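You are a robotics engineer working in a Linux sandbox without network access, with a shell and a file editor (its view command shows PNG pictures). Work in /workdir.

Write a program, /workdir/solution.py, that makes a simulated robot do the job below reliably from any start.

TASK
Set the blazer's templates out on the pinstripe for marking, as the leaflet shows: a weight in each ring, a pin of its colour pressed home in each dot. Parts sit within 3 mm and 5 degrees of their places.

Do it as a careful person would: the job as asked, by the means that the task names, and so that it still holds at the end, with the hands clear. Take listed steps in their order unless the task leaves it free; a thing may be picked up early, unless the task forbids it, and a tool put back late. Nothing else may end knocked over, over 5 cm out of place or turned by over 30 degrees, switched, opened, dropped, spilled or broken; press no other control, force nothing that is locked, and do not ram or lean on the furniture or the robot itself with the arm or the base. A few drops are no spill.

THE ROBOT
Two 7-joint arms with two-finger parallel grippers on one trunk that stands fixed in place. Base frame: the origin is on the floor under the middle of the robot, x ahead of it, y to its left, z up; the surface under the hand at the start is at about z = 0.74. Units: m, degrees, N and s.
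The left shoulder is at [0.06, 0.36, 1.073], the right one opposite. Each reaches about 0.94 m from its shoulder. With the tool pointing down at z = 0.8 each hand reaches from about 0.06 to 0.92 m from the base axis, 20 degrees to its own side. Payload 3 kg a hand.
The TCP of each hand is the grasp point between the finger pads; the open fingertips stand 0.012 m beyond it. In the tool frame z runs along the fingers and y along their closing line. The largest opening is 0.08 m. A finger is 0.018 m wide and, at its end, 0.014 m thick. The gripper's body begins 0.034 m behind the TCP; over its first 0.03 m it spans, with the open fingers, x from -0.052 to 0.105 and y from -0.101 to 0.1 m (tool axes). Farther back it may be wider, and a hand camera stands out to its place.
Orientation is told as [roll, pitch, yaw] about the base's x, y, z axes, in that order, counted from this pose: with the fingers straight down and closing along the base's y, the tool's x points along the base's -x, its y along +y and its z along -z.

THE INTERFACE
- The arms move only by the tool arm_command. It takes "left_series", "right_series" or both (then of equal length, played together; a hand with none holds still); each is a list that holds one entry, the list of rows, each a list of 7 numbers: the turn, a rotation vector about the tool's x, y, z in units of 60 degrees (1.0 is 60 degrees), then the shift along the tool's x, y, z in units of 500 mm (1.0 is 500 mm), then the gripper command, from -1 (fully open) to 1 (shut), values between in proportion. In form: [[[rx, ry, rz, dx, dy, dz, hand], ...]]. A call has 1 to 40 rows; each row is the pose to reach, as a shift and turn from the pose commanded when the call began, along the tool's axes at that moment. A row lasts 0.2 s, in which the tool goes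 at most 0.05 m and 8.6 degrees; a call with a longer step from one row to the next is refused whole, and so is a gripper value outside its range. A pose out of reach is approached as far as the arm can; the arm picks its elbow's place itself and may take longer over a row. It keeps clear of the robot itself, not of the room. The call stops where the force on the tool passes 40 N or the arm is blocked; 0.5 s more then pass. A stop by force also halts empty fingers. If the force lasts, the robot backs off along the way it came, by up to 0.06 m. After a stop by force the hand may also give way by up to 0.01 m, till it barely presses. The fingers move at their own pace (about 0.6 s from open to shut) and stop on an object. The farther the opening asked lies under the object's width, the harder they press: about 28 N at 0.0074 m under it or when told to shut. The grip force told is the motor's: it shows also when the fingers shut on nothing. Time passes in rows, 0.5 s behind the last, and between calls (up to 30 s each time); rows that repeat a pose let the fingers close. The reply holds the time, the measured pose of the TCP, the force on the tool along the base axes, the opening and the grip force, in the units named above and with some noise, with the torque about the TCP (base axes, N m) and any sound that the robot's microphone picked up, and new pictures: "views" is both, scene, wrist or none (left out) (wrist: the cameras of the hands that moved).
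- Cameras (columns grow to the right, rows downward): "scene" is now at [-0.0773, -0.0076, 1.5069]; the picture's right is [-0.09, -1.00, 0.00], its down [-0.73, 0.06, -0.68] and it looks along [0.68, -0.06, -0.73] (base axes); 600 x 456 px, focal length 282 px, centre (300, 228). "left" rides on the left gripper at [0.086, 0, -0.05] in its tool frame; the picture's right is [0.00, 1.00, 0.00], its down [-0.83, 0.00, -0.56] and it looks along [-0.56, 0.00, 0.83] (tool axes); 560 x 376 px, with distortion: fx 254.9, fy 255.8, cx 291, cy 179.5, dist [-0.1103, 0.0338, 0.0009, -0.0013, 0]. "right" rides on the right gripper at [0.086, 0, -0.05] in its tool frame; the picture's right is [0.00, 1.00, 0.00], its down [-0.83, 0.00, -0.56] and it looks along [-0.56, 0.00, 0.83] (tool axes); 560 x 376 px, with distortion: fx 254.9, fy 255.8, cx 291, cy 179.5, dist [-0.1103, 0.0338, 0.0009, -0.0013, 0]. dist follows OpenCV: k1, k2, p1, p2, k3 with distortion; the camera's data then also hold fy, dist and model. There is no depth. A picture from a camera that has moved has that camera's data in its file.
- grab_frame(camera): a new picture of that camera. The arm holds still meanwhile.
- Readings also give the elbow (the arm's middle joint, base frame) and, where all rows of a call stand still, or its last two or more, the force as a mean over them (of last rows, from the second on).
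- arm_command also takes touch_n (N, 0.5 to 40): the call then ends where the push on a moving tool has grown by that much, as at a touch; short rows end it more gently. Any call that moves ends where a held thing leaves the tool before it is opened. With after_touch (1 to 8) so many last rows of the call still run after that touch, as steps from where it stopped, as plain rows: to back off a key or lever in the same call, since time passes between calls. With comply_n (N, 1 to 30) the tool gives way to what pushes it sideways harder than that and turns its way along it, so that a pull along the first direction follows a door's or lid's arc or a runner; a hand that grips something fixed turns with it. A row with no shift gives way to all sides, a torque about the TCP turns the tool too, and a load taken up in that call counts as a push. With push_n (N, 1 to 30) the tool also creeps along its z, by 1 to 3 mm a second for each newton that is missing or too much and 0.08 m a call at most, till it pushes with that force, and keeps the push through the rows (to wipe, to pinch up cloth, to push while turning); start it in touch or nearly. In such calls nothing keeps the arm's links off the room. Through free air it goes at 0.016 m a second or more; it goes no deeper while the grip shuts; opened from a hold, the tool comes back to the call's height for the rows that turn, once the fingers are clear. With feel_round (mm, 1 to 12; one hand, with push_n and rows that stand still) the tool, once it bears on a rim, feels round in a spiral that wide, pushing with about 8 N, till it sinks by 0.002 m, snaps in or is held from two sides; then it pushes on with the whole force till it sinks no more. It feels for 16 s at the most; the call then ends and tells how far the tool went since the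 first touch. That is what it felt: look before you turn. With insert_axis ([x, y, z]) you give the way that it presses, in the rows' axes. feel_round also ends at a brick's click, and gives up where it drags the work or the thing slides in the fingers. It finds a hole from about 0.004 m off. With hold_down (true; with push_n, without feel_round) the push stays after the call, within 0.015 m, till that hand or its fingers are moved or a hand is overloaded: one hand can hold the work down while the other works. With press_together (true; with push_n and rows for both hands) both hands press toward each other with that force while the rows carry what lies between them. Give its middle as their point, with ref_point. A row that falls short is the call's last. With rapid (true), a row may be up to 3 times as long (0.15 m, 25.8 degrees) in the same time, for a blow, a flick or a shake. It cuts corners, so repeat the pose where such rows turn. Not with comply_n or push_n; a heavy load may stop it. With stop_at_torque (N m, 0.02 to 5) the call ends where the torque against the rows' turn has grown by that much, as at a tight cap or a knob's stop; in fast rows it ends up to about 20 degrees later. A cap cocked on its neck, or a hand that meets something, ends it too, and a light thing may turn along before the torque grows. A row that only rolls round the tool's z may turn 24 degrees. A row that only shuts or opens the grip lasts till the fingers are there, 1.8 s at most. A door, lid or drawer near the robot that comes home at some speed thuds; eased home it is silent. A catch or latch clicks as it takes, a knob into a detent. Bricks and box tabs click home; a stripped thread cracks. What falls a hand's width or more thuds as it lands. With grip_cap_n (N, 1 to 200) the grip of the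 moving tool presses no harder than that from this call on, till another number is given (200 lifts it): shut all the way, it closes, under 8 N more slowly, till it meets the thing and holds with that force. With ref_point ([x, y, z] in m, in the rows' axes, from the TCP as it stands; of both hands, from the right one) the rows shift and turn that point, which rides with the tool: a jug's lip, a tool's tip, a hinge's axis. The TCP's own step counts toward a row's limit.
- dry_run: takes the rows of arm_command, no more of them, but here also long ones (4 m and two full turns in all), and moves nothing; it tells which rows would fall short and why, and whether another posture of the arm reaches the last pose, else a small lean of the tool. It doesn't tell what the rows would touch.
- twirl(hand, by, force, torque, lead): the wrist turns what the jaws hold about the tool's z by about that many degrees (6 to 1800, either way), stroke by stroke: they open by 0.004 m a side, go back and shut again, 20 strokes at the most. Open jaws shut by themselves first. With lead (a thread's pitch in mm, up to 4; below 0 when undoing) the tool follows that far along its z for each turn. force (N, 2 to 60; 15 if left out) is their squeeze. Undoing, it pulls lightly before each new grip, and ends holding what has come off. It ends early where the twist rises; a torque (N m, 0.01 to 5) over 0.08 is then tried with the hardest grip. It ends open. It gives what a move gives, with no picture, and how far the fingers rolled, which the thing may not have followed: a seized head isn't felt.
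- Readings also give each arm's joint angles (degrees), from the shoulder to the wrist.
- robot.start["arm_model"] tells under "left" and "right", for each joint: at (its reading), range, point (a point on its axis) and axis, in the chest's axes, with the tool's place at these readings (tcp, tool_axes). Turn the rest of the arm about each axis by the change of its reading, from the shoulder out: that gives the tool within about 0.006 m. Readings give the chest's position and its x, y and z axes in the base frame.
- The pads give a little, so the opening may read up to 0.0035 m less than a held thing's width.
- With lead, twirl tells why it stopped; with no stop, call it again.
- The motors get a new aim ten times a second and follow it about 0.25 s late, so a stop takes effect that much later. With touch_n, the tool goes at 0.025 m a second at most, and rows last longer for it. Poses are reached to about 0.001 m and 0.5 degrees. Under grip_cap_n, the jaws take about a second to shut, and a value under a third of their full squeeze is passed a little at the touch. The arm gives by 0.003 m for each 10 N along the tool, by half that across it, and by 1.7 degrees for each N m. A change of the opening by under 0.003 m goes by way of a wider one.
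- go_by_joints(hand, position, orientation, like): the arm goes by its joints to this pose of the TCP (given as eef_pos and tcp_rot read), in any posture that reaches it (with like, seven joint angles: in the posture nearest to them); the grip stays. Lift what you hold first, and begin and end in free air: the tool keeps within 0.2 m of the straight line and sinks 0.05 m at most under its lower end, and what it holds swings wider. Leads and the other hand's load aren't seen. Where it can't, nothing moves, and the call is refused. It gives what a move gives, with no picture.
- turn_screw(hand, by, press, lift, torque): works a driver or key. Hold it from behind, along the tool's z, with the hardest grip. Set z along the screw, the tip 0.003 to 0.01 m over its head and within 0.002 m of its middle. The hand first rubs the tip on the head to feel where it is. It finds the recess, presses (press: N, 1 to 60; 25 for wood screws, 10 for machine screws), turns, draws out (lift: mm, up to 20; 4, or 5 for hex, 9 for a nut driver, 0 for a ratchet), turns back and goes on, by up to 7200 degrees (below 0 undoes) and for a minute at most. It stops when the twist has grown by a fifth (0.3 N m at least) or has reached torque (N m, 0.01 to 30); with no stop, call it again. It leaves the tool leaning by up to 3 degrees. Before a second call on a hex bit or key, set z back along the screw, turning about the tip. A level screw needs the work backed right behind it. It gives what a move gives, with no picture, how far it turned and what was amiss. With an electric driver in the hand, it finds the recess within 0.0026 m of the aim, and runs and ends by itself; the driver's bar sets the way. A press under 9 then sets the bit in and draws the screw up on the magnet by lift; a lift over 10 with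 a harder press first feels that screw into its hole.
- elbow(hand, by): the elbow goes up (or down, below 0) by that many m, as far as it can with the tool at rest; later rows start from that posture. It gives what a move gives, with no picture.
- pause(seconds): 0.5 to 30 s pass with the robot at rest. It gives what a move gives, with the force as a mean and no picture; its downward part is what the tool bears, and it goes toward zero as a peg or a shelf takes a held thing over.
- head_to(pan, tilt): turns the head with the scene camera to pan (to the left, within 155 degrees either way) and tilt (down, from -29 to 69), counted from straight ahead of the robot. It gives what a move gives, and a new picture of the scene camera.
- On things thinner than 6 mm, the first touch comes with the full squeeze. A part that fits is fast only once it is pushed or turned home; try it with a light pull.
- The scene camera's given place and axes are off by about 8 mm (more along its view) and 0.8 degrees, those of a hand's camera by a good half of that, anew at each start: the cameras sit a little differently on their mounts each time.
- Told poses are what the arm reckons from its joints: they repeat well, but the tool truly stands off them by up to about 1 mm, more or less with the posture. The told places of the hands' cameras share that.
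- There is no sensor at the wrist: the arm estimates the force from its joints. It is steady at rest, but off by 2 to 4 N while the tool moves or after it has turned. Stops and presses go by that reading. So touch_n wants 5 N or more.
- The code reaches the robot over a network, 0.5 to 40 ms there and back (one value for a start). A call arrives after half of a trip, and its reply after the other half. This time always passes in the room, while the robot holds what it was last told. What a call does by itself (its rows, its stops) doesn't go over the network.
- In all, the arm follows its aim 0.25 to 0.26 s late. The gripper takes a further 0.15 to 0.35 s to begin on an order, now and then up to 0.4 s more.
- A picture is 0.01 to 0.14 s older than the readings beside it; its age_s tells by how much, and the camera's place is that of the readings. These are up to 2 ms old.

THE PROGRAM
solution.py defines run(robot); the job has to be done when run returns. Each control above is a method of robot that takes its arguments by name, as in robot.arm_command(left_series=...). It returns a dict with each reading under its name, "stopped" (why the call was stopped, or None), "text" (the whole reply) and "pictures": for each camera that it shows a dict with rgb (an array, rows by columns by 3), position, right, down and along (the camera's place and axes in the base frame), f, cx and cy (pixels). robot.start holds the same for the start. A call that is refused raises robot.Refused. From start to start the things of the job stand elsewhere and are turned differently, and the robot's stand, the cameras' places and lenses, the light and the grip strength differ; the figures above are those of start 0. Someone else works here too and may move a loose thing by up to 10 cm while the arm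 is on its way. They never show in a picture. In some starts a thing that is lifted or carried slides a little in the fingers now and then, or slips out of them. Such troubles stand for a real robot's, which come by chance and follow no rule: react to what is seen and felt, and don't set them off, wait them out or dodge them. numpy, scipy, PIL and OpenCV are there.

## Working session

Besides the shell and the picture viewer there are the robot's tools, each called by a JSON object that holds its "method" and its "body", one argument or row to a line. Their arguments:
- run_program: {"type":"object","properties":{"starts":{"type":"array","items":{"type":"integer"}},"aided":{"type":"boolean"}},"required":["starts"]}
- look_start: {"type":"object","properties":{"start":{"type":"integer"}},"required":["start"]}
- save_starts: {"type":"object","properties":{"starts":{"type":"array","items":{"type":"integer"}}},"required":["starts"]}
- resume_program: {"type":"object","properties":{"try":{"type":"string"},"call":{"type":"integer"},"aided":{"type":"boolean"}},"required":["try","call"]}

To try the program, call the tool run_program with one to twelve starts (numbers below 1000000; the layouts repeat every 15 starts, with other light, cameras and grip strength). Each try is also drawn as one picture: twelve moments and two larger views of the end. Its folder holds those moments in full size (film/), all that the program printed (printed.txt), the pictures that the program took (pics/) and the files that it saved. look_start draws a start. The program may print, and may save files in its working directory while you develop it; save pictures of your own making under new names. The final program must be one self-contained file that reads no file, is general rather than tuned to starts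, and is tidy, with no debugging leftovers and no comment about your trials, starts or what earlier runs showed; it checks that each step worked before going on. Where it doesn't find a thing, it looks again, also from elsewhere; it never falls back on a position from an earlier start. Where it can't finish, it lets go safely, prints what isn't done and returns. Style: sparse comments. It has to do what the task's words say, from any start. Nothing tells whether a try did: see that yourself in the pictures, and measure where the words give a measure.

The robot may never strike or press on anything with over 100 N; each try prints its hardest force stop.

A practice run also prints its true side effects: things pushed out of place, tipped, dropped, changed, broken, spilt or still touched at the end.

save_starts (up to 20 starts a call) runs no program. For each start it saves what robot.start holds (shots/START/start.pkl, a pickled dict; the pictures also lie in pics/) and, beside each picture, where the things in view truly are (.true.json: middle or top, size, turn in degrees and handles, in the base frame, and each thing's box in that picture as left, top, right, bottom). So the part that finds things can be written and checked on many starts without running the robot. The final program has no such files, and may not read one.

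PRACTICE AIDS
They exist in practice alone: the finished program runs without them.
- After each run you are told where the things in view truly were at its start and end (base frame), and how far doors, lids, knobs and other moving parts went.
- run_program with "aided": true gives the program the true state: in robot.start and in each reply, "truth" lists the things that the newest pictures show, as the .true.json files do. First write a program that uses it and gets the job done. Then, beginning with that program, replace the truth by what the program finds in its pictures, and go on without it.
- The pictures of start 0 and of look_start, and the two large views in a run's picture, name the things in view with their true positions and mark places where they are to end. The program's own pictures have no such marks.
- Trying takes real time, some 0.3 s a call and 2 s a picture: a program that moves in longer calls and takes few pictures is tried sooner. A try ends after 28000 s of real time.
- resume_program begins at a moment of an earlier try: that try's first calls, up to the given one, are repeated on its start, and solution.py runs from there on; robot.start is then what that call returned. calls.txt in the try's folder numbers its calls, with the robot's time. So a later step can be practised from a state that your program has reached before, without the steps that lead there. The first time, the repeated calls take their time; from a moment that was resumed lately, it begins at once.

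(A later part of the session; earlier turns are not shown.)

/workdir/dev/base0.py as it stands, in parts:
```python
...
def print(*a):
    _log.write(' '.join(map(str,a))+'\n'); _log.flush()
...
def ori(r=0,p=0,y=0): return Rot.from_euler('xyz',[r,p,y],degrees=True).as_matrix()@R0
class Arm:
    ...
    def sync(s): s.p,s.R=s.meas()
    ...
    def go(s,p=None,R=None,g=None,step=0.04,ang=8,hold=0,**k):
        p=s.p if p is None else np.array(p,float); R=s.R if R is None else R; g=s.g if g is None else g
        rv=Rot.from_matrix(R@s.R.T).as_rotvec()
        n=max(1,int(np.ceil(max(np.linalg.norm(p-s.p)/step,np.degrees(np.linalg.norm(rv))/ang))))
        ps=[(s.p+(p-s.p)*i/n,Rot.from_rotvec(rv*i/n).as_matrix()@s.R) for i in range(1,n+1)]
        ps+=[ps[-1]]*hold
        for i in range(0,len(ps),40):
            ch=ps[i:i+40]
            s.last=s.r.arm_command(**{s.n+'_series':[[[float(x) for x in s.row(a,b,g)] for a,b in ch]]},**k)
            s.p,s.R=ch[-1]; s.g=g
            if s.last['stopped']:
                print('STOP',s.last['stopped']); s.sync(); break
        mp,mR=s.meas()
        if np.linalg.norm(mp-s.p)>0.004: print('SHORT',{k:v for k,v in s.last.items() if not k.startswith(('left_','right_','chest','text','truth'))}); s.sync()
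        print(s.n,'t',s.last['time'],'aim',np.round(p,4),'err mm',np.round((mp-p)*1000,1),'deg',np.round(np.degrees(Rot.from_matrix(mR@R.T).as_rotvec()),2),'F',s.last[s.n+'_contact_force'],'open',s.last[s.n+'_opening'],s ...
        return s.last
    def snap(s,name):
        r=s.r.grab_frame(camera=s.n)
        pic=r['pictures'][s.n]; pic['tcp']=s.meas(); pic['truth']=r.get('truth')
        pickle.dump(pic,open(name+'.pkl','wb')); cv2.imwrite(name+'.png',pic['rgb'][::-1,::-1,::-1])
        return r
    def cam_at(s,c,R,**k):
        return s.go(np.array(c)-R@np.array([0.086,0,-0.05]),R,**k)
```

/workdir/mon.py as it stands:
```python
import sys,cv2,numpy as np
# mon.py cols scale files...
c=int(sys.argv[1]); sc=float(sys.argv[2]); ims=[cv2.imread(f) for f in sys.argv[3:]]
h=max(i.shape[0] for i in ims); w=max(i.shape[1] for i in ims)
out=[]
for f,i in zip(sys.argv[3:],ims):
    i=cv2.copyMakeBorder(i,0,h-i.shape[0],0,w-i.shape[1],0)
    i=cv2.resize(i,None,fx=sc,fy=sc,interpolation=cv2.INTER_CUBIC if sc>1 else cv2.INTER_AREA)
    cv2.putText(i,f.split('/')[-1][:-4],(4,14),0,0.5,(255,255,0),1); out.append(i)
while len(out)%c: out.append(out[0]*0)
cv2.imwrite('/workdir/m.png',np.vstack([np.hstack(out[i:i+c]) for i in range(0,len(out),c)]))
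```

```bash
cd /workdir/runs/$(ls -t /workdir/runs | head -1); pwd; sed -e 's/ deg \[[^]]*\]//' -e 's/  */ /g' -e 's/^right t/R/' -e 's/^left t/L/' log.txt | cut -c1-220
```

```text
/workdir/runs/005_start8
L 1.9 aim [0.45 0.35 1. ] err mm [-0.5 0.1 0.2] F [1.9, 0.0, -0.1] open 0.0801 0.1 {"left joints allow a turn about the tool's z of": [250.0, -160.0]}
R 4.0 aim [ 0.606 -0.102 0.83 ] err mm [-0.4 -0.3 -0.3] F [1.7, -0.9, -1.1] open 0.0303 0.0 {"right joints allow a turn about the tool's z of": [130.0, -270.0]}
R 5.3 aim [ 0.606 -0.102 0.782] err mm [-0.1 -0.4 0.8] F [-0.3, 0.3, -2.3] open 0.0303 0.1 {"right joints allow a turn about the tool's z of": [130.0, -270.0]}
R 7.2 aim [ 0.606 -0.102 0.782] err mm [-0.1 -1.2 0.8] F [0.3, -2.5, -2.0] open 0.0114 30.0 {"right joints allow a turn about the tool's z of": [130.0, -270.0]}
R 8.3 aim [ 0.606 -0.102 0.783] err mm [-0.1 -1.2 -0.2] F [0.4, -2.5, -2.1] open 0.0114 29.5 {"right joints allow a turn about the tool's z of": [130.0, -270.0]}
R 9.4 aim [ 0.606 -0.102 0.785] err mm [-0.1 -1.2 -1.9] F [1.0, -2.5, -5.7] open 0.0114 29.9 {"right joints allow a turn about the tool's z of": [130.0, -270.0]}
R 10.5 aim [ 0.606 -0.102 0.787] err mm [-0.3 -1.5 -3.2] F [1.5, -1.5, -8.7] open 0.0114 29.9 {"right joints allow a turn about the tool's z of": [130.0, -270.0]}
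SHORT {'stopped': None, 'time': 11.6, "right joints allow a turn about the tool's z of": [130.0, -270.0], 'head pan, tilt': [-6.6, 47.5], 'pictures': {}}
R 11.6 aim [ 0.606 -0.102 0.79 ] err mm [-0.7 -1.4 -4.6] F [2.3, -0.8, -12.1] open 0.0114 29.7 {"right joints allow a turn about the tool's z of": [130.0, -270.0]}
SHORT {'stopped': None, 'time': 12.7, "right joints allow a turn about the tool's z of": [130.0, -270.0], 'head pan, tilt': [-6.6, 47.5], 'pictures': {}}
R 12.7 aim [ 0.606 -0.102 0.794] err mm [-2.1 -1.1 -4.3] F [0.1, -2.6, -18.6] open 0.0111 30.7 {"right joints allow a turn about the tool's z of": [130.0, -270.0]}
SHORT {'stopped': None, 'time': 13.8, "right joints allow a turn about the tool's z of": [130.0, -270.0], 'head pan, tilt': [-6.6, 47.5], 'pictures': {}}
R 13.8 aim [ 0.606 -0.102 0.8 ] err mm [2.7 2.6 9.6] F [-0.1, 0.2, -1.0] open 0.0111 30.3 {"right joints allow a turn about the tool's z of": [130.0, -270.0]}
R 14.5 aim [ 0.606 -0.102 0.82 ] err mm [-0.9 0.2 -0.7] F [0.9, 0.4, -1.2] open 0.0111 30.3 {"right joints allow a turn about the tool's z of": [130.0, -270.0]}
 TRUTH red marking pin [0.606, -0.101, 0.797] 17.0 3 [0.778, 0.817]
R 15.4 aim [ 0.606 -0.08 0.8 ] err mm [-0.4 -0.3 -0.7] F [1.0, 0.4, -1.7] open 0.0111 30.2 {"right joints allow a turn about the tool's z of": [120.0, -270.0]}
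SHORT {'stopped': None, 'time': 16.5, "right joints allow a turn about the tool's z of": [120.0, -270.0], 'head pan, tilt': [-6.6, 47.5], 'pictures': {}}
R 16.5 aim [ 0.606 -0.08 0.792] err mm [1.7 0.3 6.1] F [-0.9, -1.3, 11.3] open 0.0111 30.4 {"right joints allow a turn about the tool's z of": [120.0, -270.0]}
SHORT {'stopped': None, 'time': 17.6, "right joints allow a turn about the tool's z of": [130.0, -270.0], 'head pan, tilt': [-6.6, 47.5], 'pictures': {}}
R 17.6 aim [ 0.606 -0.08 0.79 ] err mm [2.1 0.5 5.8] F [0.6, -1.2, 21.0] open 0.0111 29.7 {"right joints allow a turn about the tool's z of": [130.0, -270.0]}
SHORT {'stopped': None, 'time': 18.7, "right joints allow a turn about the tool's z of": [130.0, -270.0], 'head pan, tilt': [-6.6, 47.5], 'pictures': {}}
R 18.7 aim [ 0.606 -0.08 0.788] err mm [2. 1.2 7.4] F [0.2, -2.4, 34.8] open 0.0111 29.7 {"right joints allow a turn about the tool's z of": [130.0, -270.0]}
 TRUTH red marking pin [0.608, -0.078, 0.776] 16.0 1 [0.757, 0.795]
R 21.9 aim [ 0.608 -0.0788 0.7954] err mm [0.3 0.1 0.7] F [0.2, 0.3, -1.8] open 0.0303 0.0 {"right joints allow a turn about the tool's z of": [120.0, -270.0]}
SHORT {'stopped': None, 'time': 22.6, "right joints allow a turn about the tool's z of": [130.0, -270.0], 'head pan, tilt': [-6.6, 47.5], 'pictures': {}}
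R 22.6 aim [ 0.606 -0.08 0.83 ] err mm [ -5.2 -2.3 -19.8] F [1.0, 0.3, -1.2] open 0.0303 0.1 {"right joints allow a turn about the tool's z of": [130.0, -270.0]}
 TRUTH red marking pin [0.588, -0.071, 0.764] 74.0 90 [0.756, 0.772]
R 24.3 aim [ 0.4 -0.2 0.83] err mm [ 0.2 -0.7 0.4] F [0.3, 1.4, -0.3] open 0.0303 0.1 {"right joints allow a turn about the tool's z of": [90.0, -240.0]}
R 25.2 aim [ 0.4 -0.2 0.765] err mm [ 0.1 -0.5 0.4] F [0.4, 0.4, 0.0] open 0.0303 0.1 {"right joints allow a turn about the tool's z of": [140.0, -290.0]}
R 26.3 aim [ 0.4 -0.2 0.754] err mm [ 0.2 -0.5 0.8] F [0.9, 1.3, -0.9] open 0.0303 0.0 {"right joints allow a turn about the tool's z of": [140.0, -290.0]}
R 27.4 aim [ 0.4 -0.2 0.752] err mm [ 0.2 -0.6 0.8] F [0.7, 1.4, 0.0] open 0.0303 0.0 {"right joints allow a turn about the tool's z of": [140.0, -290.0]}
R 28.5 aim [ 0.4 -0.2 0.75] err mm [ 0.2 -0.6 2.7] F [-0.6, 0.7, 5.3] open 0.03 0.1 {"right joints allow a turn about the tool's z of": [140.0, -290.0]}
SHORT {'stopped': None, 'time': 29.6, "right joints allow a turn about the tool's z of": [140.0, -290.0], 'head pan, tilt': [-6.6, 47.5], 'pictures': {}}
R 29.6 aim [ 0.4 -0.2 0.748] err mm [ 0.2 -0.5 4.7] F [-1.9, 0.0, 11.6] open 0.03 0.1 {"right joints allow a turn about the tool's z of": [140.0, -290.0]}
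SHORT {'stopped': None, 'time': 30.7, "right joints allow a turn about the tool's z of": [140.0, -290.0], 'head pan, tilt': [-6.6, 47.5], 'pictures': {}}
R 30.7 aim [ 0.4 -0.2 0.746] err mm [ 0.2 -0.5 6.7] F [-6.7, -2.6, 32.0] open 0.03 0.0 {"right joints allow a turn about the tool's z of": [140.0, -290.0]}
STOP stopped in row 2 (right hand): the force on the tool passed its limit at 54 N (the readings are from after the stop); the commanded pose is now the measured one
R 31.5 aim [ 0.4 -0.2 0.744] err mm [ 0.7 -0.8 9.3] F [-0.8, 1.5, -0.7] open 0.0303 0.1 {"right joints allow a turn about the tool's z of": [140.0, -290.0], 'stops so far': '1, the hardest at 54 N'}
R 32.6 aim [ 0.4 -0.2 0.85] err mm [ 0. 0.3 -1.4] F [2.0, 0.6, -1.6] open 0.0303 0.2 {"right joints allow a turn about the tool's z of": [90.0, -230.0], 'stops so far': '1, the hardest at 54 N'}
R 35.1 aim [ 0.756 -0.353 0.826] err mm [ 0.2 0. -0.1] F [1.0, 0.4, -0.7] open 0.0552 0.0 {"right joints allow a turn about the tool's z of": [120.0, -250.0], 'stops so far': '1, the hardest at 54 N'}
R 36.6 aim [ 0.756 -0.353 0.7535] err mm [-0.1 0. -0.5] F [-0.2, 0.2, -0.6] open 0.0552 0.1 {"right joints allow a turn about the tool's z of": [120.0, -250.0], 'stops so far': '1, the hardest at 54 N'}
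R 39.9 aim [ 0.756 -0.353 0.7535] err mm [-0.1 0. -0.9] F [0.0, 0.1, -1.5] open 0.0378 8.2 {"right joints allow a turn about the tool's z of": [120.0, -250.0], 'stops so far': '1, the hardest at 54 N'}
R 41.2 aim [ 0.756 -0.353 0.806] err mm [-0.3 -0.1 0.3] F [2.2, 0.7, -0.6] open 0.0378 8.3 {"right joints allow a turn about the tool's z of": [120.0, -250.0], 'stops so far': '1, the hardest at 54 N'}
 TRUTH blue marking pin [0.756, -0.352, 0.8] 163.0 90 [0.793, 0.806]
R 42.5 aim [ 0.756 -0.353 0.7535] err mm [ 0.1 0.1 -0.1] F [0.7, 2.5, -0.7] open 0.0378 8.8 {"right joints allow a turn about the tool's z of": [120.0, -250.0], 'stops so far': '1, the hardest at 54 N'}
R 44.5 aim [ 0.756 -0.353 0.7535] err mm [ 0.2 0.1 -0.4] F [0.6, 2.1, -0.8] open 0.0546 0.0 {"right joints allow a turn about the tool's z of": [120.0, -250.0], 'stops so far': '1, the hardest at 54 N'}
R 45.5 aim [ 0.756 -0.353 0.796] err mm [-0.6 -0.2 -0.8] F [1.5, 0.6, -1.9] open 0.0546 0.0 {"right joints allow a turn about the tool's z of": [120.0, -250.0], 'stops so far': '1, the hardest at 54 N'}
 TRUTH blue marking pin [0.761, -0.353, 0.746] 163.0 90 [0.737, 0.755]
R 48.5 aim [ 0.7598 -0.3568 0.796 ] err mm [-0.1 0.3 0. ] F [1.6, 0.1, -0.3] open 0.0297 0.1 {"right joints allow a turn about the tool's z of": [210.0, -160.0], 'stops so far': '1, the hardest at 54 N'}
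R 49.6 aim [ 0.7598 -0.3568 0.7535] err mm [-0.4 0. -0.5] F [2.3, 0.5, -0.4] open 0.0297 0.1 {"right joints allow a turn about the tool's z of": [210.0, -160.0], 'stops so far': '1, the hardest at 54 N'}
R 51.5 aim [ 0.7598 -0.3568 0.7535] err mm [-0.4 0. -0.6] F [2.3, 0.4, -0.9] open 0.0111 30.2 {"right joints allow a turn about the tool's z of": [210.0, -160.0], 'stops so far': '1, the hardest at 54 N'}
R 53.0 aim [ 0.7598 -0.3568 0.836 ] err mm [-0.4 0.2 -0.6] F [1.8, 1.6, -1.1] open 0.0111 30.0 {"right joints allow a turn about the tool's z of": [210.0, -160.0], 'stops so far': '1, the hardest at 54 N'}
 TRUTH blue marking pin [0.76, -0.352, 0.83] 164.0 90 [0.821, 0.839]
R 55.9 aim [0.5 0. 0.88] err mm [-0.2 0.4 -1.1] F [2.0, -1.0, -0.3] open 0.0108 30.2 {"right joints allow a turn about the tool's z of": [240.0, -180.0], 'stops so far': '1, the hardest at 54 N'}
 TRUTH blue marking pin [0.5, 0.007, 0.878] -146.0 45 [0.858, 0.898]
L 59.1 aim [0.5 0.0795 0.9489] err mm [ 0.3 -1.1 0.3] F [1.5, -4.6, 3.2] open 0.0303 0.0 {"left joints allow a turn about the tool's z of": [80.0, -240.0], 'stops so far': '1, the hardest at 54 N'}
 DRY every row is in reach
 DRY every row is in reach
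L 60.4 aim [0.5 0.0371 0.9065] err mm [ 0.2 -1. 0.1] F [2.2, -3.7, 2.6] open 0.0303 0.0 {"left joints allow a turn about the tool's z of": [70.0, -240.0], 'stops so far': '1, the hardest at 54 N'}
L 61.7 aim [0.5 0.023 0.8924] err mm [-0.4 -0.9 -0.1] F [1.5, -3.2, 2.8] open 0.0303 0.1 {"left joints allow a turn about the tool's z of": [70.0, -250.0], 'stops so far': '1, the hardest at 54 N'}
L 63.6 aim [0.5 0.023 0.8924] err mm [-0.1 -0.8 0. ] F [2.2, -3.1, 3.0] open 0.0111 30.0 {"left joints allow a turn about the tool's z of": [70.0, -250.0], 'stops so far': '1, the hardest at 54 N'}
time: 63.6
left_eef_pos: [0.4999, 0.0222, 0.8924]
left_tcp_rot: [-0.2, -44.9, -89.8]
left_contact_force: [2.2, -3.1, 3.0]
left_mean force: [1.96, -3.03, 2.95]
left_ft_torque: [0.13, 0.03, -0.07]
left_opening: 0.0111
left_gripper_force: 30.0
left_joint angles: [55.2, 16.4, -24.3, 132.0, 87.2, 42.7, -130.6]
left_elbow: [0.1801, 0.2469, 1.3551]
right_eef_pos: [0.4996, 0.0001, 0.879]
right_tcp_rot: [-0.3, -45.0, 90.4]
right_contact_force: [1.6, 0.1, 0.4]
right_mean force: [1.82, -0.09, 0.45]
right_ft_torque: [0.12, -0.1, 0.05]
right_opening: 0.0108
right_gripper_force: 29.9
right_joint angles: [-34.7, 46.8, 66.7, 137.6, 9.1, 3.5, -82.4]
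right_elbow: [0.3111, -0.4411, 1.2662]
left joints allow a turn about the tool's z of: [70.0, -250.0]
chest position: [0.0001, -0.0, 1.073]
chest axes: [[1.0, 0.0, 0.0], [0.0, 1.0, 0.0], [0.0, 0.0, 1.0]]
head pan, tilt: [-6.6, 47.5]
stops so far: 1, the hardest at 54 N
R 65.5 aim [0.5 0. 0.88] err mm [-0.4 0.1 -1. ] F [2.1, -0.1, 0.2] open 0.0399 0.0 {"right joints allow a turn about the tool's z of": [240.0, -180.0], 'stops so far': '1, the hardest at 54 N'}
L 67.0 aim [0.5 0.0513 0.9207] err mm [-0.3 -0.2 0.1] F [2.0, -4.5, 1.3] open 0.0111 30.0 {"left joints allow a turn about the tool's z of": [80.0, -240.0], 'stops so far': '1, the hardest at 54 N'}
 TRUTH blue marking pin [0.499, 0.035, 0.906] -146.0 45 [0.887, 0.926]
R 70.2 aim [ 0.5 -0.3 0.95] err mm [-0.5 0.3 -0.7] F [0.0, 0.8, -3.0] open 0.0399 0.1 {"right joints allow a turn about the tool's z of": [160.0, -210.0], 'stops so far': '1, the hardest at 54 N'}
L 73.3 aim [0.6 0. 0.81] err mm [ 0.2 -0.3 0.2] F [-0.3, 0.4, 1.4] open 0.0111 29.9 {"left joints allow a turn about the tool's z of": [270.0, -120.0], 'stops so far': '1, the hardest at 54 N'}
 TRUTH blue marking pin [0.601, 0.0, 0.789] -47.0 1 [0.77, 0.808]
L 74.0 aim [0.6 0. 0.81] err mm [ 0. -0.8 0.2] F [0.9, 0.3, -0.6] open 0.0111 30.1 {"left joints allow a turn about the tool's z of": [270.0, -120.0], 'stops so far': '1, the hardest at 54 N'}
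STOP stopped in row 11 (left hand): the force on the tool changed by as much as was asked; the commanded pose now lies on the row's line, as far along as the tool got
L 76.8 aim [0.6 0. 0.765] err mm [ 3.9 -1.6 30.2] F [-0.7, 0.0, 1.9] open 0.0114 29.7 {"left joints allow a turn about the tool's z of": [270.0, -120.0], 'stops so far': '1, the hardest at 54 N'}
 TRUTH blue marking pin [0.601, -0.002, 0.776] -47.0 13 [0.756, 0.797]
L 78.7 aim [ 0.6039 -0.0016 0.7952] err mm [0.1 0. 0. ] F [-0.4, -0.5, 0.1] open 0.0303 0.1 {"left joints allow a turn about the tool's z of": [270.0, -120.0], 'stops so far': '1, the hardest at 54 N'}
L 79.6 aim [0.6 0. 0.81] err mm [0.6 0. 0. ] F [0.1, -0.1, -0.5] open 0.0303 0.1 {"left joints allow a turn about the tool's z of": [270.0, -120.0], 'stops so far': '1, the hardest at 54 N'}
 TRUTH blue marking pin [0.616, -0.012, 0.764] -116.0 90 [0.757, 0.771]
L 81.5 aim [0.6 0. 0.81] err mm [ 0.7 0. -0.1] F [0.1, 0.2, -0.6] open 0.0 22.0 {"left joints allow a turn about the tool's z of": [270.0, -120.0], 'stops so far': '1, the hardest at 54 N'}
SHORT {'stopped': None, 'time': 84.8, "left joints allow a turn about the tool's z of": [270.0, -120.0], 'head pan, tilt': [-6.6, 47.5], 'stops so far': '1, the hardest at 54 N', 'pictures': {}}
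L 84.8 aim [0.6 0. 0.77] err mm [ 1.3 -0.2 4.1] F [-0.8, 0.1, 9.6] open 0.0 21.4 {"left joints allow a turn about the tool's z of": [270.0, -120.0], 'stops so far': '1, the hardest at 54 N'}
SHORT {'stopped': None, 'time': 85.7, "left joints allow a turn about the tool's z of": [270.0, -120.0], 'head pan, tilt': [-6.6, 47.5], 'stops so far': '1, the hardest at 54 N', 'pictures': {}}
L 85.7 aim [0.6 0. 0.81] err mm [-0.7 0.3 -4.7] F [0.8, -0.9, 1.7] open 0.0 21.9 {"left joints allow a turn about the tool's z of": [270.0, -120.0], 'stops so far': '1, the hardest at 54 N'}
 TRUTH blue marking pin [0.618, -0.012, 0.764] -118.0 90 [0.756, 0.772]
```

```bash
cd /workdir/runs/005_start8; python3 - <<'E'
import cv2,numpy as np
o=[]
for n in 'held endwise pregrip across approach at taken seen upright'.split():
    i=cv2.imread(n+'.png')[0:190,170:370]; i=cv2.resize(i,None,fx=2.2,fy=2.2,interpolation=cv2.INTER_CUBIC); cv2.putText(i,n,(4,14),0,0.5,(255,255,0),1); o.append(i)
cv2.imwrite('/workdir/m.png',np.vstack([np.hstack(o[i:i+3]) for i in (0,3,6)]))
E
```

```text
(no output)
```

View /workdir/m.png

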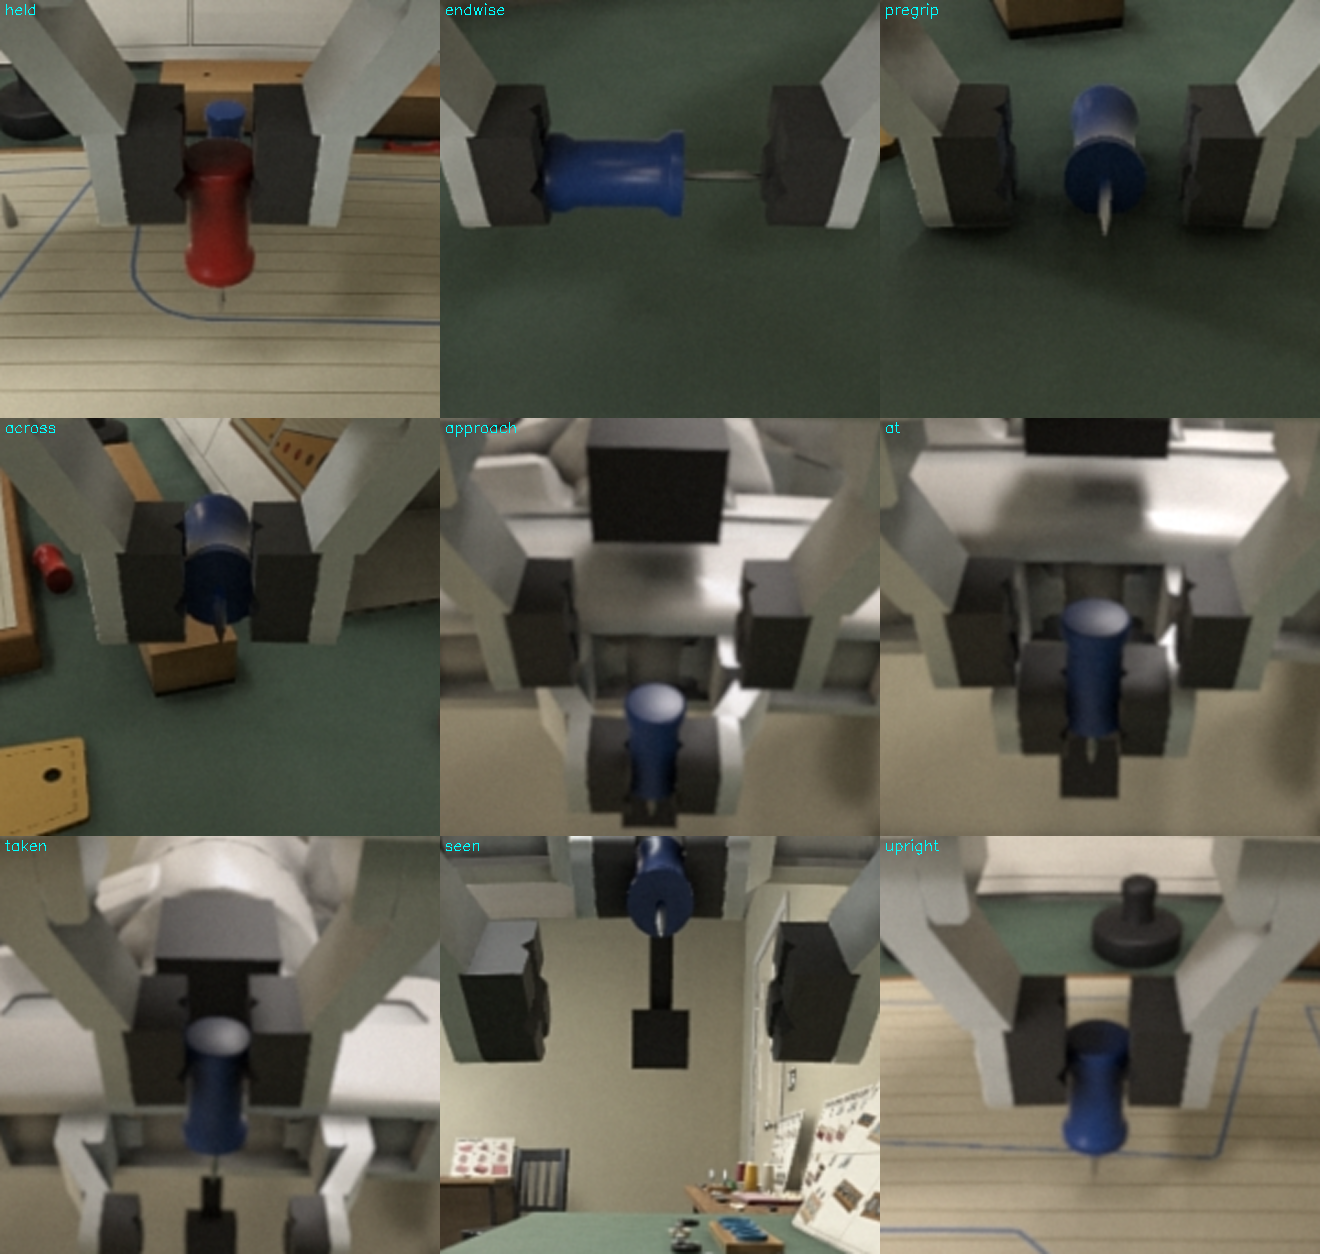

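```bash
cd /workdir; python3 - <<'E'
s=open('dev/base0.py').read()
s=s.replace("('left_','right_','chest','text','truth','time','stopped','pictures','head')","('left','right','chest','text','truth','time','stop','pictures','head')")
s=s.replace("print('SHORT',{k:v for k,v in s.last.items() if not k.startswith(('left_','right_','chest','text','truth'))}); s.sync()","print('OFF')")
s=s.replace("pic['truth']=r.get('truth')","pic['truth']=r.get('truth'); pic['q']=s.last[s.n+'_joint angles']; pic['hand']=s.n; pic['opening']=s.last[s.n+'_opening']")
open('dev/base0.py','w').write(s)
E
cat dev/base0.py > solution.py; cat >> solution.py <<'E'
def run(robot):
    L=Arm(robot,'left'); R=Arm(robot,'right')
    T={t['name']:t for t in robot.start['truth']}
    by=(T['collar template']['centre'][1]+T['lapel template']['centre'][1])/2; bx=0.605
    L.go([0.45,0.38,1.0])
    for A,s in ((R,-1),(L,1)):
        n=A.n[0]
        def shot(name):
            A.snap(n+name)
        A.cam_at([bx-0.12,by+s*0.04,1.04],ori(0,18,0),hold=2); shot('cal0')
        for i,(dx,dy,z,p,y) in enumerate([(0.02,0.0,0.87,0,0),(0.0,0.08,0.84,0,-50),(-0.05,-0.05,0.85,-18,10),(0,0.04,0.88,0,90),(-0.02,0.04,0.87,0,180),(-0.02,0,0.88,30,180)]):
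            A.go([bx+dx,by+s*dy,z],ori(0,p,-s*y),hold=2); shot(f'cal{i+1}')
        A.cam_at([0.78,by+s*0.12,1.04],ori(0,34,-s*180),hold=2); shot('sur0')
        A.cam_at([0.80,by+s*0.38,1.04],ori(0,34,-s*180),hold=2); shot('sur1')
        A.cam_at([0.62,by+s*0.38,1.04],ori(0,20,-s*180),hold=2); shot('sur2')
        for k in (('lapel','cuff') if s<0 else ('collar','flap')):
            c=T[k+' template']['centre']
            A.cam_at([c[0],c[1]-s*0.01,0.885],ori(0,30,-s*90),hold=2); shot(k)
        A.go([0.42,s*0.2,0.85],ori(0,0,0)); A.go([0.42,s*0.2,0.765]); A.go([0.42,s*0.2,0.750],step=0.005,hold=2); shot('touch')
        A.go([0.45,s*0.36,1.0],ori(0,0,0))
    r=robot.grab_frame(camera='scene'); pickle.dump(r['pictures']['scene'],open('scene.pkl','wb'))
    L.go([0.85,-0.1,1.1]); print(L.last['text'])
E
```

```text
(no output)
```

{"method": "run_program", "body": {
  "starts": [0,1,3,7],
  "aided": true
}}

```text
start 0: the program ran to its end; ended at 80 s after 61 calls; force stops 1, the hardest at 40 N; side effects: none; picture: runs/006_start0/film.png
truly, at the start (base frame, m): collar template middle [0.545, 0.252, 0.75], turned 12.0 degrees; cloth weight middle [0.761, 0.213, 0.755], turned -3.0 degrees; flap template middle [0.55, 0.377, 0.75], turned 178.0 degrees; cloth weight middle [0.872, 0.273, 0.755], turned -30.0 degrees; cuff template middle [0.453, -0.472, 0.75], turned 177.0 degrees; cloth weight middle [0.769, 0.101, 0.755], turned 5.0 degrees; lapel template middle [0.556, -0.358, 0.75], turned 175.0 degrees; cloth weight middle [0.78, 0.01, 0.755], turned 90.0 degrees; red marking pin middle [0.731, -0.231, 0.746], turned -170.0 degrees; blue marking pin middle [0.727, -0.433, 0.746], turned 178.0 degrees; blue marking pin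 middle [0.748, -0.157, 0.746], turned -148.0 degrees; red marking pin middle [0.8, -0.073, 0.746], turned 11.0 degrees; red marking pin middle [0.81, -0.377, 0.746], turned 112.0 degrees; leaflet middle [0.915, -0.032, 0.873], turned -90.0 degrees
truly, at the end (base frame, m): collar template middle [0.545, 0.252, 0.75], turned 12.0 degrees; cloth weight middle [0.761, 0.213, 0.755], turned -3.0 degrees; flap template middle [0.55, 0.377, 0.75], turned 178.0 degrees; cloth weight middle [0.872, 0.273, 0.755], turned -30.0 degrees; cuff template middle [0.453, -0.472, 0.75], turned 177.0 degrees; cloth weight middle [0.769, 0.101, 0.755], turned 5.0 degrees; lapel template middle [0.556, -0.358, 0.75], turned 175.0 degrees; cloth weight middle [0.78, 0.01, 0.755], turned 90.0 degrees; red marking pin middle [0.731, -0.231, 0.746], turned -170.0 degrees; blue marking pin middle [0.727, -0.433, 0.746], turned 178.0 degrees; blue marking pin middle [0.748, -0.157, 0.746], turned -148.0 degrees; red marking pin middle [0.81, -0.377, 0.746], turned 112.0 degrees; leaflet middle [0.915, -0.032, 0.873], turned -90.0 degrees

start 1: the program ran to its end; ended at 81 s after 61 calls; force stops 0; side effects: none; picture: runs/006_start1/film.png
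truly, at the start (base frame, m): collar template middle [0.615, 0.301, 0.75], turned 0.0 degrees; cloth weight middle [0.759, 0.285, 0.755], turned 94.0 degrees; flap template middle [0.552, 0.439, 0.75], turned -161.0 degrees; cloth weight middle [0.787, 0.214, 0.755], turned 111.0 degrees; cuff template middle [0.504, -0.446, 0.75], turned 176.0 degrees; cloth weight middle [0.849, 0.326, 0.755], turned -84.0 degrees; lapel template middle [0.508, -0.279, 0.75], turned 154.0 degrees; cloth weight middle [0.771, 0.022, 0.755], turned -150.0 degrees; red marking pin middle [0.656, -0.253, 0.746], turned 46.0 degrees; blue marking pin middle [0.75, 0.139, 0.746], turned -20.0 degrees; blue marking pin middle [0.805, -0.125, 0.746], turned 29.0 degrees; red marking pin middle [0.795, 0.112, 0.746], turned -18.0 degrees; red marking pin middle [0.772, -0.305, 0.746], turned -179.0 degrees; small button back middle [0.55, 0.54, 0.747], turned 164.0 degrees; large button back middle [0.625, 0.535, 0.747], turned 90.0 degrees; large satin button shell middle [0.53, 0.625, 0.745], turned 90.0 degrees
truly, at the end (base frame, m): collar template middle [0.615, 0.301, 0.75], turned 0.0 degrees; flap template middle [0.552, 0.439, 0.75], turned -161.0 degrees; cloth weight middle [0.787, 0.214, 0.755], turned 111.0 degrees; cuff template middle [0.504, -0.446, 0.75], turned 176.0 degrees; cloth weight middle [0.849, 0.326, 0.755], turned -84.0 degrees; lapel template middle [0.508, -0.279, 0.75], turned 154.0 degrees; cloth weight middle [0.771, 0.022, 0.755], turned -150.0 degrees; red marking pin middle [0.656, -0.253, 0.746], turned 46.0 degrees; blue marking pin middle [0.75, 0.139, 0.746], turned -20.0 degrees; red marking pin middle [0.795, 0.112, 0.746], turned -18.0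 degrees; red marking pin middle [0.772, -0.305, 0.746], turned -179.0 degrees; leaflet middle [0.929, -0.004, 0.873], turned -90.0 degrees

start 3: the program ran to its end; ended at 80 s after 61 calls; force stops 1, the hardest at 40 N; side effects: none; picture: runs/006_start3/film.png
truly, at the start (base frame, m): collar template middle [0.637, 0.254, 0.75], turned -2.0 degrees; cloth weight middle [0.793, 0.23, 0.755], turned 111.0 degrees; flap template middle [0.665, 0.368, 0.75], turned 169.0 degrees; cloth weight middle [0.784, 0.115, 0.755], turned 31.0 degrees; cuff template middle [0.545, -0.454, 0.75], turned -175.0 degrees; cloth weight middle [0.82, 0.32, 0.755], turned 129.0 degrees; lapel template middle [0.617, -0.323, 0.75], turned 179.0 degrees; cloth weight middle [0.777, 0.001, 0.755], turned 16.0 degrees; red marking pin middle [0.734, 0.143, 0.746], turned -9.0 degrees; blue marking pin middle [0.765, 0.057, 0.746], turned -62.0 degrees; blue marking pin middle [0.824, -0.368, 0.746], turned -60.0 degrees; red marking pin middle [0.545, -0.056, 0.763], turned 153.0 degrees; red marking pin middle [0.647, -0.106, 0.764], turned -108.0 degrees; small button back middle [0.55, 0.49, 0.747], turned 164.0 degrees; large button back middle [0.625, 0.485, 0.747], turned 90.0 degrees
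truly, at the end (base frame, m): collar template middle [0.637, 0.254, 0.75], turned -2.0 degrees; cloth weight middle [0.793, 0.23, 0.755], turned 111.0 degrees; cloth weight middle [0.784, 0.115, 0.755], turned 31.0 degrees; cuff template middle [0.545, -0.454, 0.75], turned -175.0 degrees; cloth weight middle [0.82, 0.32, 0.755], turned 129.0 degrees; lapel template middle [0.617, -0.323, 0.75], turned 179.0 degrees; cloth weight middle [0.777, 0.001, 0.755], turned 16.0 degrees; red marking pin middle [0.734, 0.143, 0.746], turned -9.0 degrees; blue marking pin middle [0.765, 0.057, 0.746], turned -62.0 degrees; blue marking pin middle [0.824, -0.368, 0.746], turned -60.0 degrees; red marking pin middle [0.545, -0.056, 0.763], turned 153.0 degrees; red marking pin middle [0.647, -0.106, 0.764], turned -108.0 degrees; leaflet middle [0.924, -0.035, 0.873], turned -90.0 degrees

start 7: the program ran to its end; ended at 81 s after 61 calls; force stops 0; side effects: none; picture: runs/006_start7/film.png
truly, at the start (base frame, m): collar template middle [0.611, 0.148, 0.75], turned 6.0 degrees; cloth weight middle [0.817, 0.133, 0.755], turned -150.0 degrees; flap template middle [0.71, 0.253, 0.75], turned -3.0 degrees; cloth weight middle [0.872, 0.225, 0.755], turned 49.0 degrees; cuff template middle [0.449, -0.542, 0.75], turned -84.0 degrees; cloth weight middle [0.772, 0.063, 0.755], turned 81.0 degrees; lapel template middle [0.623, -0.434, 0.75], turned -170.0 degrees; cloth weight middle [0.776, -0.131, 0.755], turned -108.0 degrees; red marking pin middle [0.722, -0.168, 0.762], turned 133.0 degrees; blue marking pin middle [0.497, -0.264, 0.761], turned 102.0 degrees; blue marking pin middle [0.591, -0.535, 0.746], turned 103.0 degrees;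 red marking pin middle [0.782, -0.447, 0.746], turned -63.0 degrees; red marking pin middle [0.826, -0.462, 0.746], turned 167.0 degrees
truly, at the end (base frame, m): collar template middle [0.611, 0.148, 0.75], turned 6.0 degrees; cloth weight middle [0.817, 0.133, 0.755], turned -150.0 degrees; flap template middle [0.71, 0.253, 0.75], turned -3.0 degrees; cloth weight middle [0.872, 0.225, 0.755], turned 49.0 degrees; cuff template middle [0.449, -0.542, 0.75], turned -84.0 degrees; cloth weight middle [0.772, 0.063, 0.755], turned 81.0 degrees; lapel template middle [0.623, -0.434, 0.75], turned -170.0 degrees; cloth weight middle [0.776, -0.131, 0.755], turned -108.0 degrees; red marking pin middle [0.722, -0.168, 0.762], turned 133.0 degrees; blue marking pin middle [0.497, -0.264, 0.761], turned 102.0 degrees; blue marking pin middle [0.591, -0.535, 0.746], turned 103.0 degrees; red marking pin middle [0.782, -0.447, 0.746], turned -63.0 degrees; red marking pin middle [0.826, -0.462, 0.746], turned 167.0 degrees; leaflet middle [0.923, -0.135, 0.873], turned -88.0 degrees
```

```bash
cd /workdir/runs/; grep -A1 -E "OFF|STOP" 006_*/log.txt | cut -c1-420 | head -20; cd 006_start1; python3 ../../mon.py 4 0.72 rcal?.png rsur?.png lsur?.png rlapel.png lcollar.png lflap.png
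```

```text
006_start0/log.txt:STOP stopped in row 9 (right hand): the arm was blocked (forearm on something outside); the commanded pose is now the measured one
006_start0/log.txt-right t 24.1 aim [ 0.7567 -0.433   0.9505] err mm [-1.2 15.3  0.5] deg [ 0.08  0.1  -0.04] F [-1.5, 1.8, -1.4] open 0.0802 0.0 {'the right forearm leant on something, up to 68 N': ''}
006_start0/log.txt:STOP stopped in row 2 (right hand): the arm was blocked (forearm on something outside); the commanded pose is now the measured one
006_start0/log.txt-right t 24.9 aim [ 0.5563 -0.433   0.9636] err mm [198.3  15.3 -12.7] deg [  0.09 -13.9    0.05] F [-2.6, 1.8, -1.3] open 0.0802 0.0 {'the right forearm leant on something, up to 26 N': ''}
--
006_start0/log.txt:STOP stopped in row 5 (right hand): the force on the tool passed its limit at 40 N (the readings are from after the stop); the commanded pose is now the measured one
006_start0/log.txt-right t 35.7 aim [ 0.42 -0.2   0.75] err mm [-0.2 -0.5  2.6] deg [ 0.1 -0.1 -0.2] F [-0.1, -0.1, 0.6] open 0.0802 0.1 
--
006_start0/log.txt:OFF
006_start0/log.txt-left t 80.2 aim [ 0.85 -0.1   1.1 ] err mm [-97.4 111.2 -25.1] deg [ 0.1 -0.   0. ] F [0.7, 0.6, -1.3] open 0.0802 0.1 
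--
006_start1/log.txt:STOP stopped in row 8 (right hand): the arm was blocked (forearm on something outside); the commanded pose is now the measured one
006_start1/log.txt-right t 23.4 aim [ 0.7567 -0.369   0.9505] err mm [-2.5 34.5 -0.6] deg [0.08 0.2  0.46] F [-1.4, 2.3, -0.4] open 0.08 0.0 {'the right forearm leant on something, up to 66 N': ''}
--
006_start1/log.txt:OFF
006_start1/log.txt-right t 36.8 aim [ 0.42 -0.2   0.75] err mm [0.5 1.  4. ] deg [-1.1  0.  -0.3] F [-1.5, 1.8, 14.3] open 0.08 0.1 
--
006_start1/log.txt:OFF
006_start1/log.txt-left t 80.8 aim [ 0.85 -0.1   1.1 ] err mm [-98.  110.  -23.6] deg [ 0.1 -0.1 -0.1] F [1.5, -0.4, 2.4] open 0.08 0.1 
--
```

View /workdir/m.png

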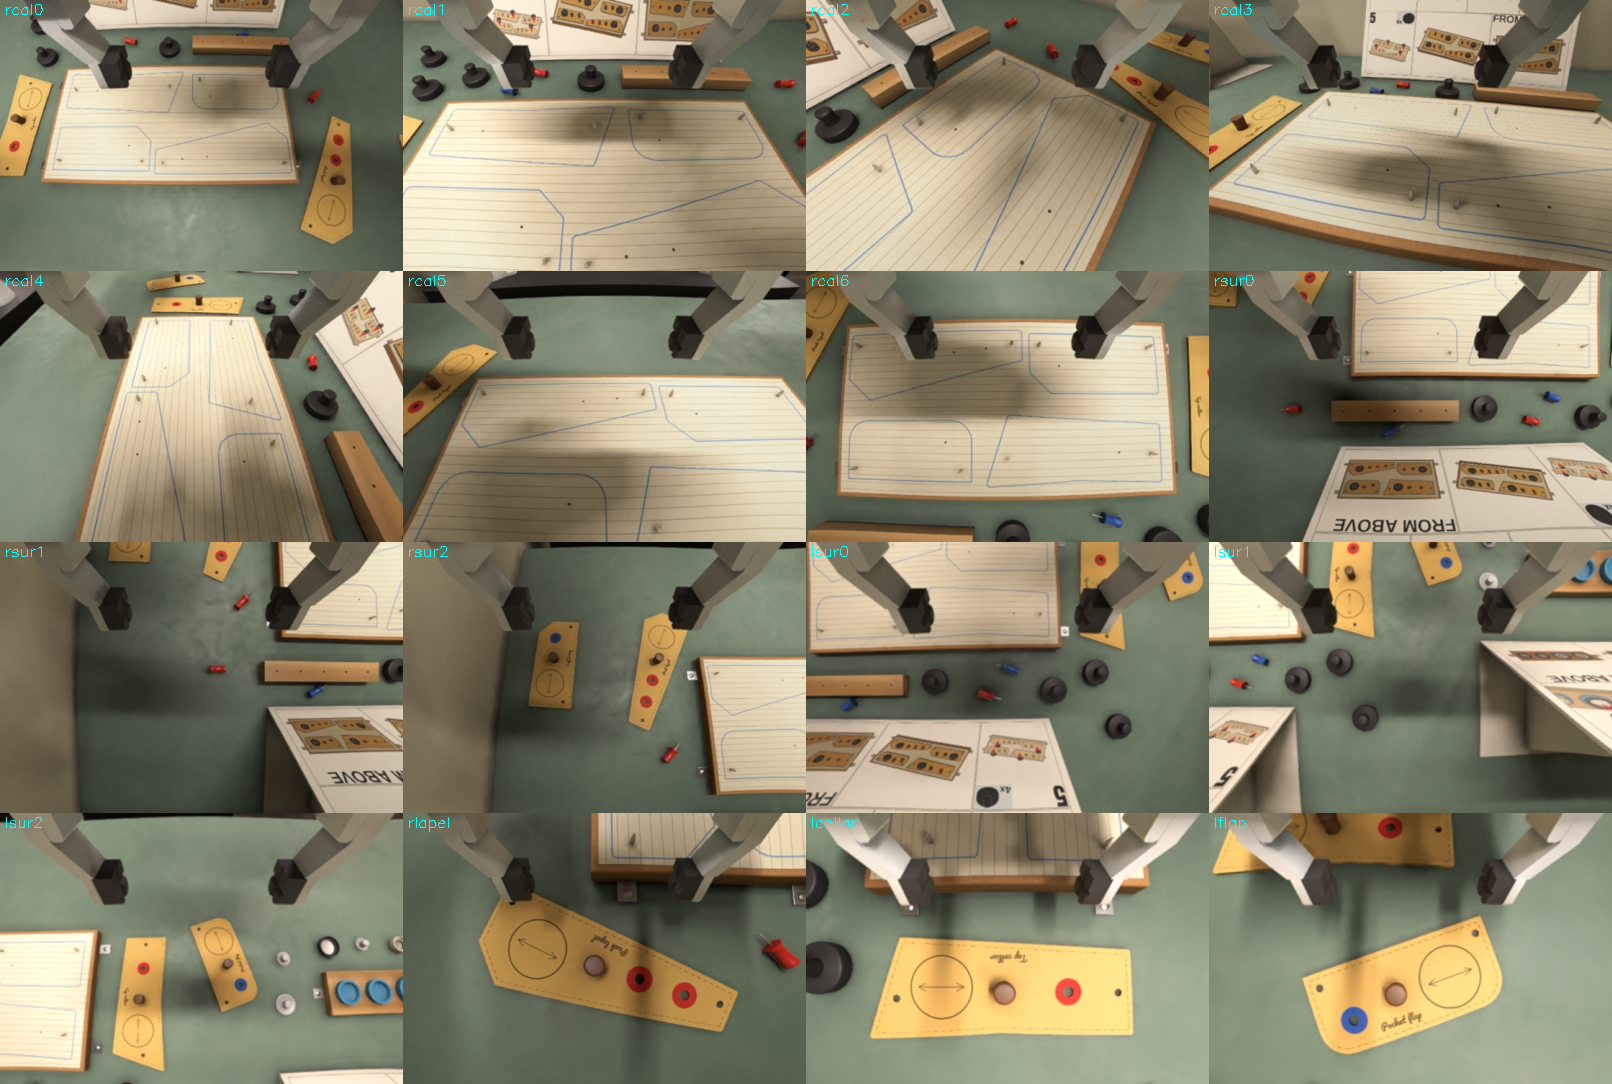

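```bash
cd /workdir; cat > dev/kin.py <<'E'
import numpy as np,pickle,glob,re
from scipy.spatial.transform import Rotation as Rot
np.set_printoptions(suppress=True,linewidth=200,precision=3)
M=pickle.load(open('/workdir/shots/0/start.pkl','rb'))['arm_model']
def fk(h,q):
    m=M[h]; R=np.eye(3); t=np.array([0,0,1.073]); P=[];A=[]
    for p,a,d in zip(np.array(m['point']),np.array(m['axis']),np.radians(np.array(q)-m['at'])):
        P.append(R@p+t);A.append(R@a); r=Rot.from_rotvec(a*d).as_matrix(); t=t+R@(p-r@p); R=R@r
    P=np.array(P);A=np.array(A);tcp=R@m['tcp']+t
    return tcp,R@np.array(m['tool_axes']).T,P,np.vstack([np.cross(A,tcp-P).T,A.T])
def swivel(P):
    s,e,w=P[0],P[3],P[4]; u=(w-s)/np.linalg.norm(w-s); up=np.array([0,0,1.])-u*u[2]; up/=np.linalg.norm(up); l=np.cross(up,u)
    return np.degrees(np.arctan2((e-s)@l,(e-s)@up))
if __name__=='__main__':
    for st in (0,7):
      for n in 'cal0 cal1 cal2 cal3 cal4 cal5 cal6 sur0 sur1 sur2 lapel cuff touch'.split():
        p=pickle.load(open(f'/workdir/runs/006_start{st}/r{n}.pkl','rb')); t,R,P,J=fk('right',p['q'])
        print(n,p['q'],'fkerr',np.round((t-p['tcp'][0])*1000,1),'elbow',P[3],'sw %.0f'%swivel(P))
E
python3 dev/kin.py; tail -22 runs/006_start0/log.txt | grep -v "^left_\|^right_" | cut -c1-250
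```

```text
cal0 [10.4, 18.2, 17.1, 109.0, 3.1, 69.7, 25.9] fkerr [-0.2  0.6  0. ] elbow [ 0.226 -0.305  1.349] sw -5
cal1 [17.0, 31.6, 12.4, 105.9, -9.3, 43.7, 34.4] fkerr [ 0.2 -0.1 -0.3] elbow [ 0.279 -0.275  1.3  ] sw -6
cal2 [20.5, 26.9, 2.0, 118.8, -1.7, 34.1, 73.5] fkerr [-0.1 -0.4 -0.7] elbow [ 0.262 -0.281  1.318] sw -1
cal3 [32.6, 25.9, 1.7, 123.9, -30.7, 15.9, 52.6] fkerr [ 0.3 -0.6  0.4] elbow [ 0.237 -0.244  1.321] sw -1
cal4 [-6.3, 29.5, 33.8, 113.9, -23.2, 43.4, -48.6] fkerr [-0.   0.2 -0.1] elbow [ 0.279 -0.338  1.314] sw -16
cal5 [-19.8, 34.4, 48.5, 117.0, -37.1, 45.1, -128.6] fkerr [-0.1  0.2 -0.2] elbow [ 0.291 -0.378  1.303] sw -25
cal6 [-0.8, 25.4, 30.2, 123.3, -78.0, 24.8, -85.4] fkerr [ 0.1 -0.4  0. ] elbow [ 0.26  -0.321  1.328] sw -12
sur0 [-15.6, 30.0, 31.3, 109.3, -65.9, 21.2, -114.1] fkerr [0.1 0.4 0.8] elbow [ 0.282 -0.378  1.311] sw -15
sur1 [-43.7, 32.2, 36.9, 112.5, -52.7, 11.6, -147.5] fkerr [ 0.1 -0.5 -0.3] elbow [ 0.256 -0.479  1.305] sw -19
sur2 [-43.8, 32.0, 36.9, 112.7, -52.7, 11.5, -147.5] fkerr [ 0.1 -1.   0.4] elbow [ 0.256 -0.479  1.306] sw -19
lapel [-2.5, 26.9, 16.0, 127.5, -53.0, 48.0, -33.5] fkerr [-0.1  0.1  0.2] elbow [ 0.274 -0.347  1.319] sw -7
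cuff [-10.2, 14.4, 7.7, 148.9, -67.1, 34.9, -30.3] fkerr [-0.1  0.4 -0.3] elbow [ 0.217 -0.377  1.359] sw -2
touch [10.3, 22.4, 7.3, 152.6, -28.4, 5.6, 45.4] fkerr [0.1 0.7 0.2] elbow [ 0.251 -0.315  1.334] sw -3
cal0 [6.1, 12.4, 12.3, 116.6, 3.4, 68.3, 17.0] fkerr [ 0.  -0.5  0.1] elbow [ 0.204 -0.327  1.364] sw -3
cal1 [11.5, 25.9, 9.7, 115.2, -6.8, 39.4, 25.5] fkerr [ 0.2 -0.2  0. ] elbow [ 0.264 -0.304  1.322] sw -4
cal2 [14.8, 23.4, -0.6, 124.9, 0.5, 31.7, 63.8] fkerr [-0.8  0.6 -0.5] elbow [ 0.255 -0.309  1.33 ] sw 0
cal3 [27.4, 20.5, -1.7, 134.3, -29.2, 8.9, 44.2] fkerr [0.1 0.  0.2] elbow [ 0.228 -0.276  1.34 ] sw 1
cal4 [-14.2, 23.7, 32.3, 121.9, -19.4, 39.5, -58.6] fkerr [-0.2 -0.2 -0.6] elbow [ 0.256 -0.364  1.334] sw -12
cal5 [-30.6, 28.6, 48.9, 125.0, -33.9, 40.3, -138.4] fkerr [-0.1  0.  -0.4] elbow [ 0.263 -0.408  1.325] sw -21
cal6 [-8.3, 20.0, 26.2, 130.5, -85.5, 15.7, -84.7] fkerr [ 0.2 -0.1  0.3] elbow [ 0.241 -0.35   1.345] sw -9
sur0 [-23.3, 27.0, 29.1, 114.4, -61.0, 13.8, -124.3] fkerr [ 0.5 -0.   0.8] elbow [ 0.267 -0.405  1.322] sw -13
sur1 [-56.0, 37.4, 42.5, 109.0, -45.5, 13.5, -164.9] fkerr [ 0.   0.4 -0.3] elbow [ 0.241 -0.528  1.287] sw -24
sur2 [-112.5, 17.6, 89.8, 143.3, -27.8, 20.1, -180.7] fkerr [-0.4  0.  -0.2] elbow [ 0.1   -0.48   1.374] sw -18
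lapel [-25.2, 36.8, 31.6, 116.3, -64.7, 55.7, -38.7] fkerr [-0.2 -0.4 -0.1] elbow [ 0.301 -0.425  1.284] sw -18
cuff [-39.5, 16.3, 25.6, 148.1, -79.0, 36.8, -31.7] fkerr [-0.  -0.3 -0.2] elbow [ 0.206 -0.434  1.355] sw -7
touch [-5.8, 24.7, 19.3, 149.7, -50.2, 10.4, 61.5] fkerr [0.6 0.2 0.4] elbow [ 0.264 -0.353  1.328] sw -8
left hand out of reach, approached as far as the arm can: row 13 (row 13: the arm is stretched; short by 0.035 m and 0.0 degrees)
left joints allow a turn about the tool's z of: [230.0, -100.0]
chest position: [-0.0, -0.0, 1.0731]
chest axes: [[1.0, 0.0, 0.0], [0.0, 1.0, 0.0], [0.0, 0.0, 1.0]]
head pan, tilt: [-4.9, 46.8]
stops so far: 3, the hardest at 40 N
```

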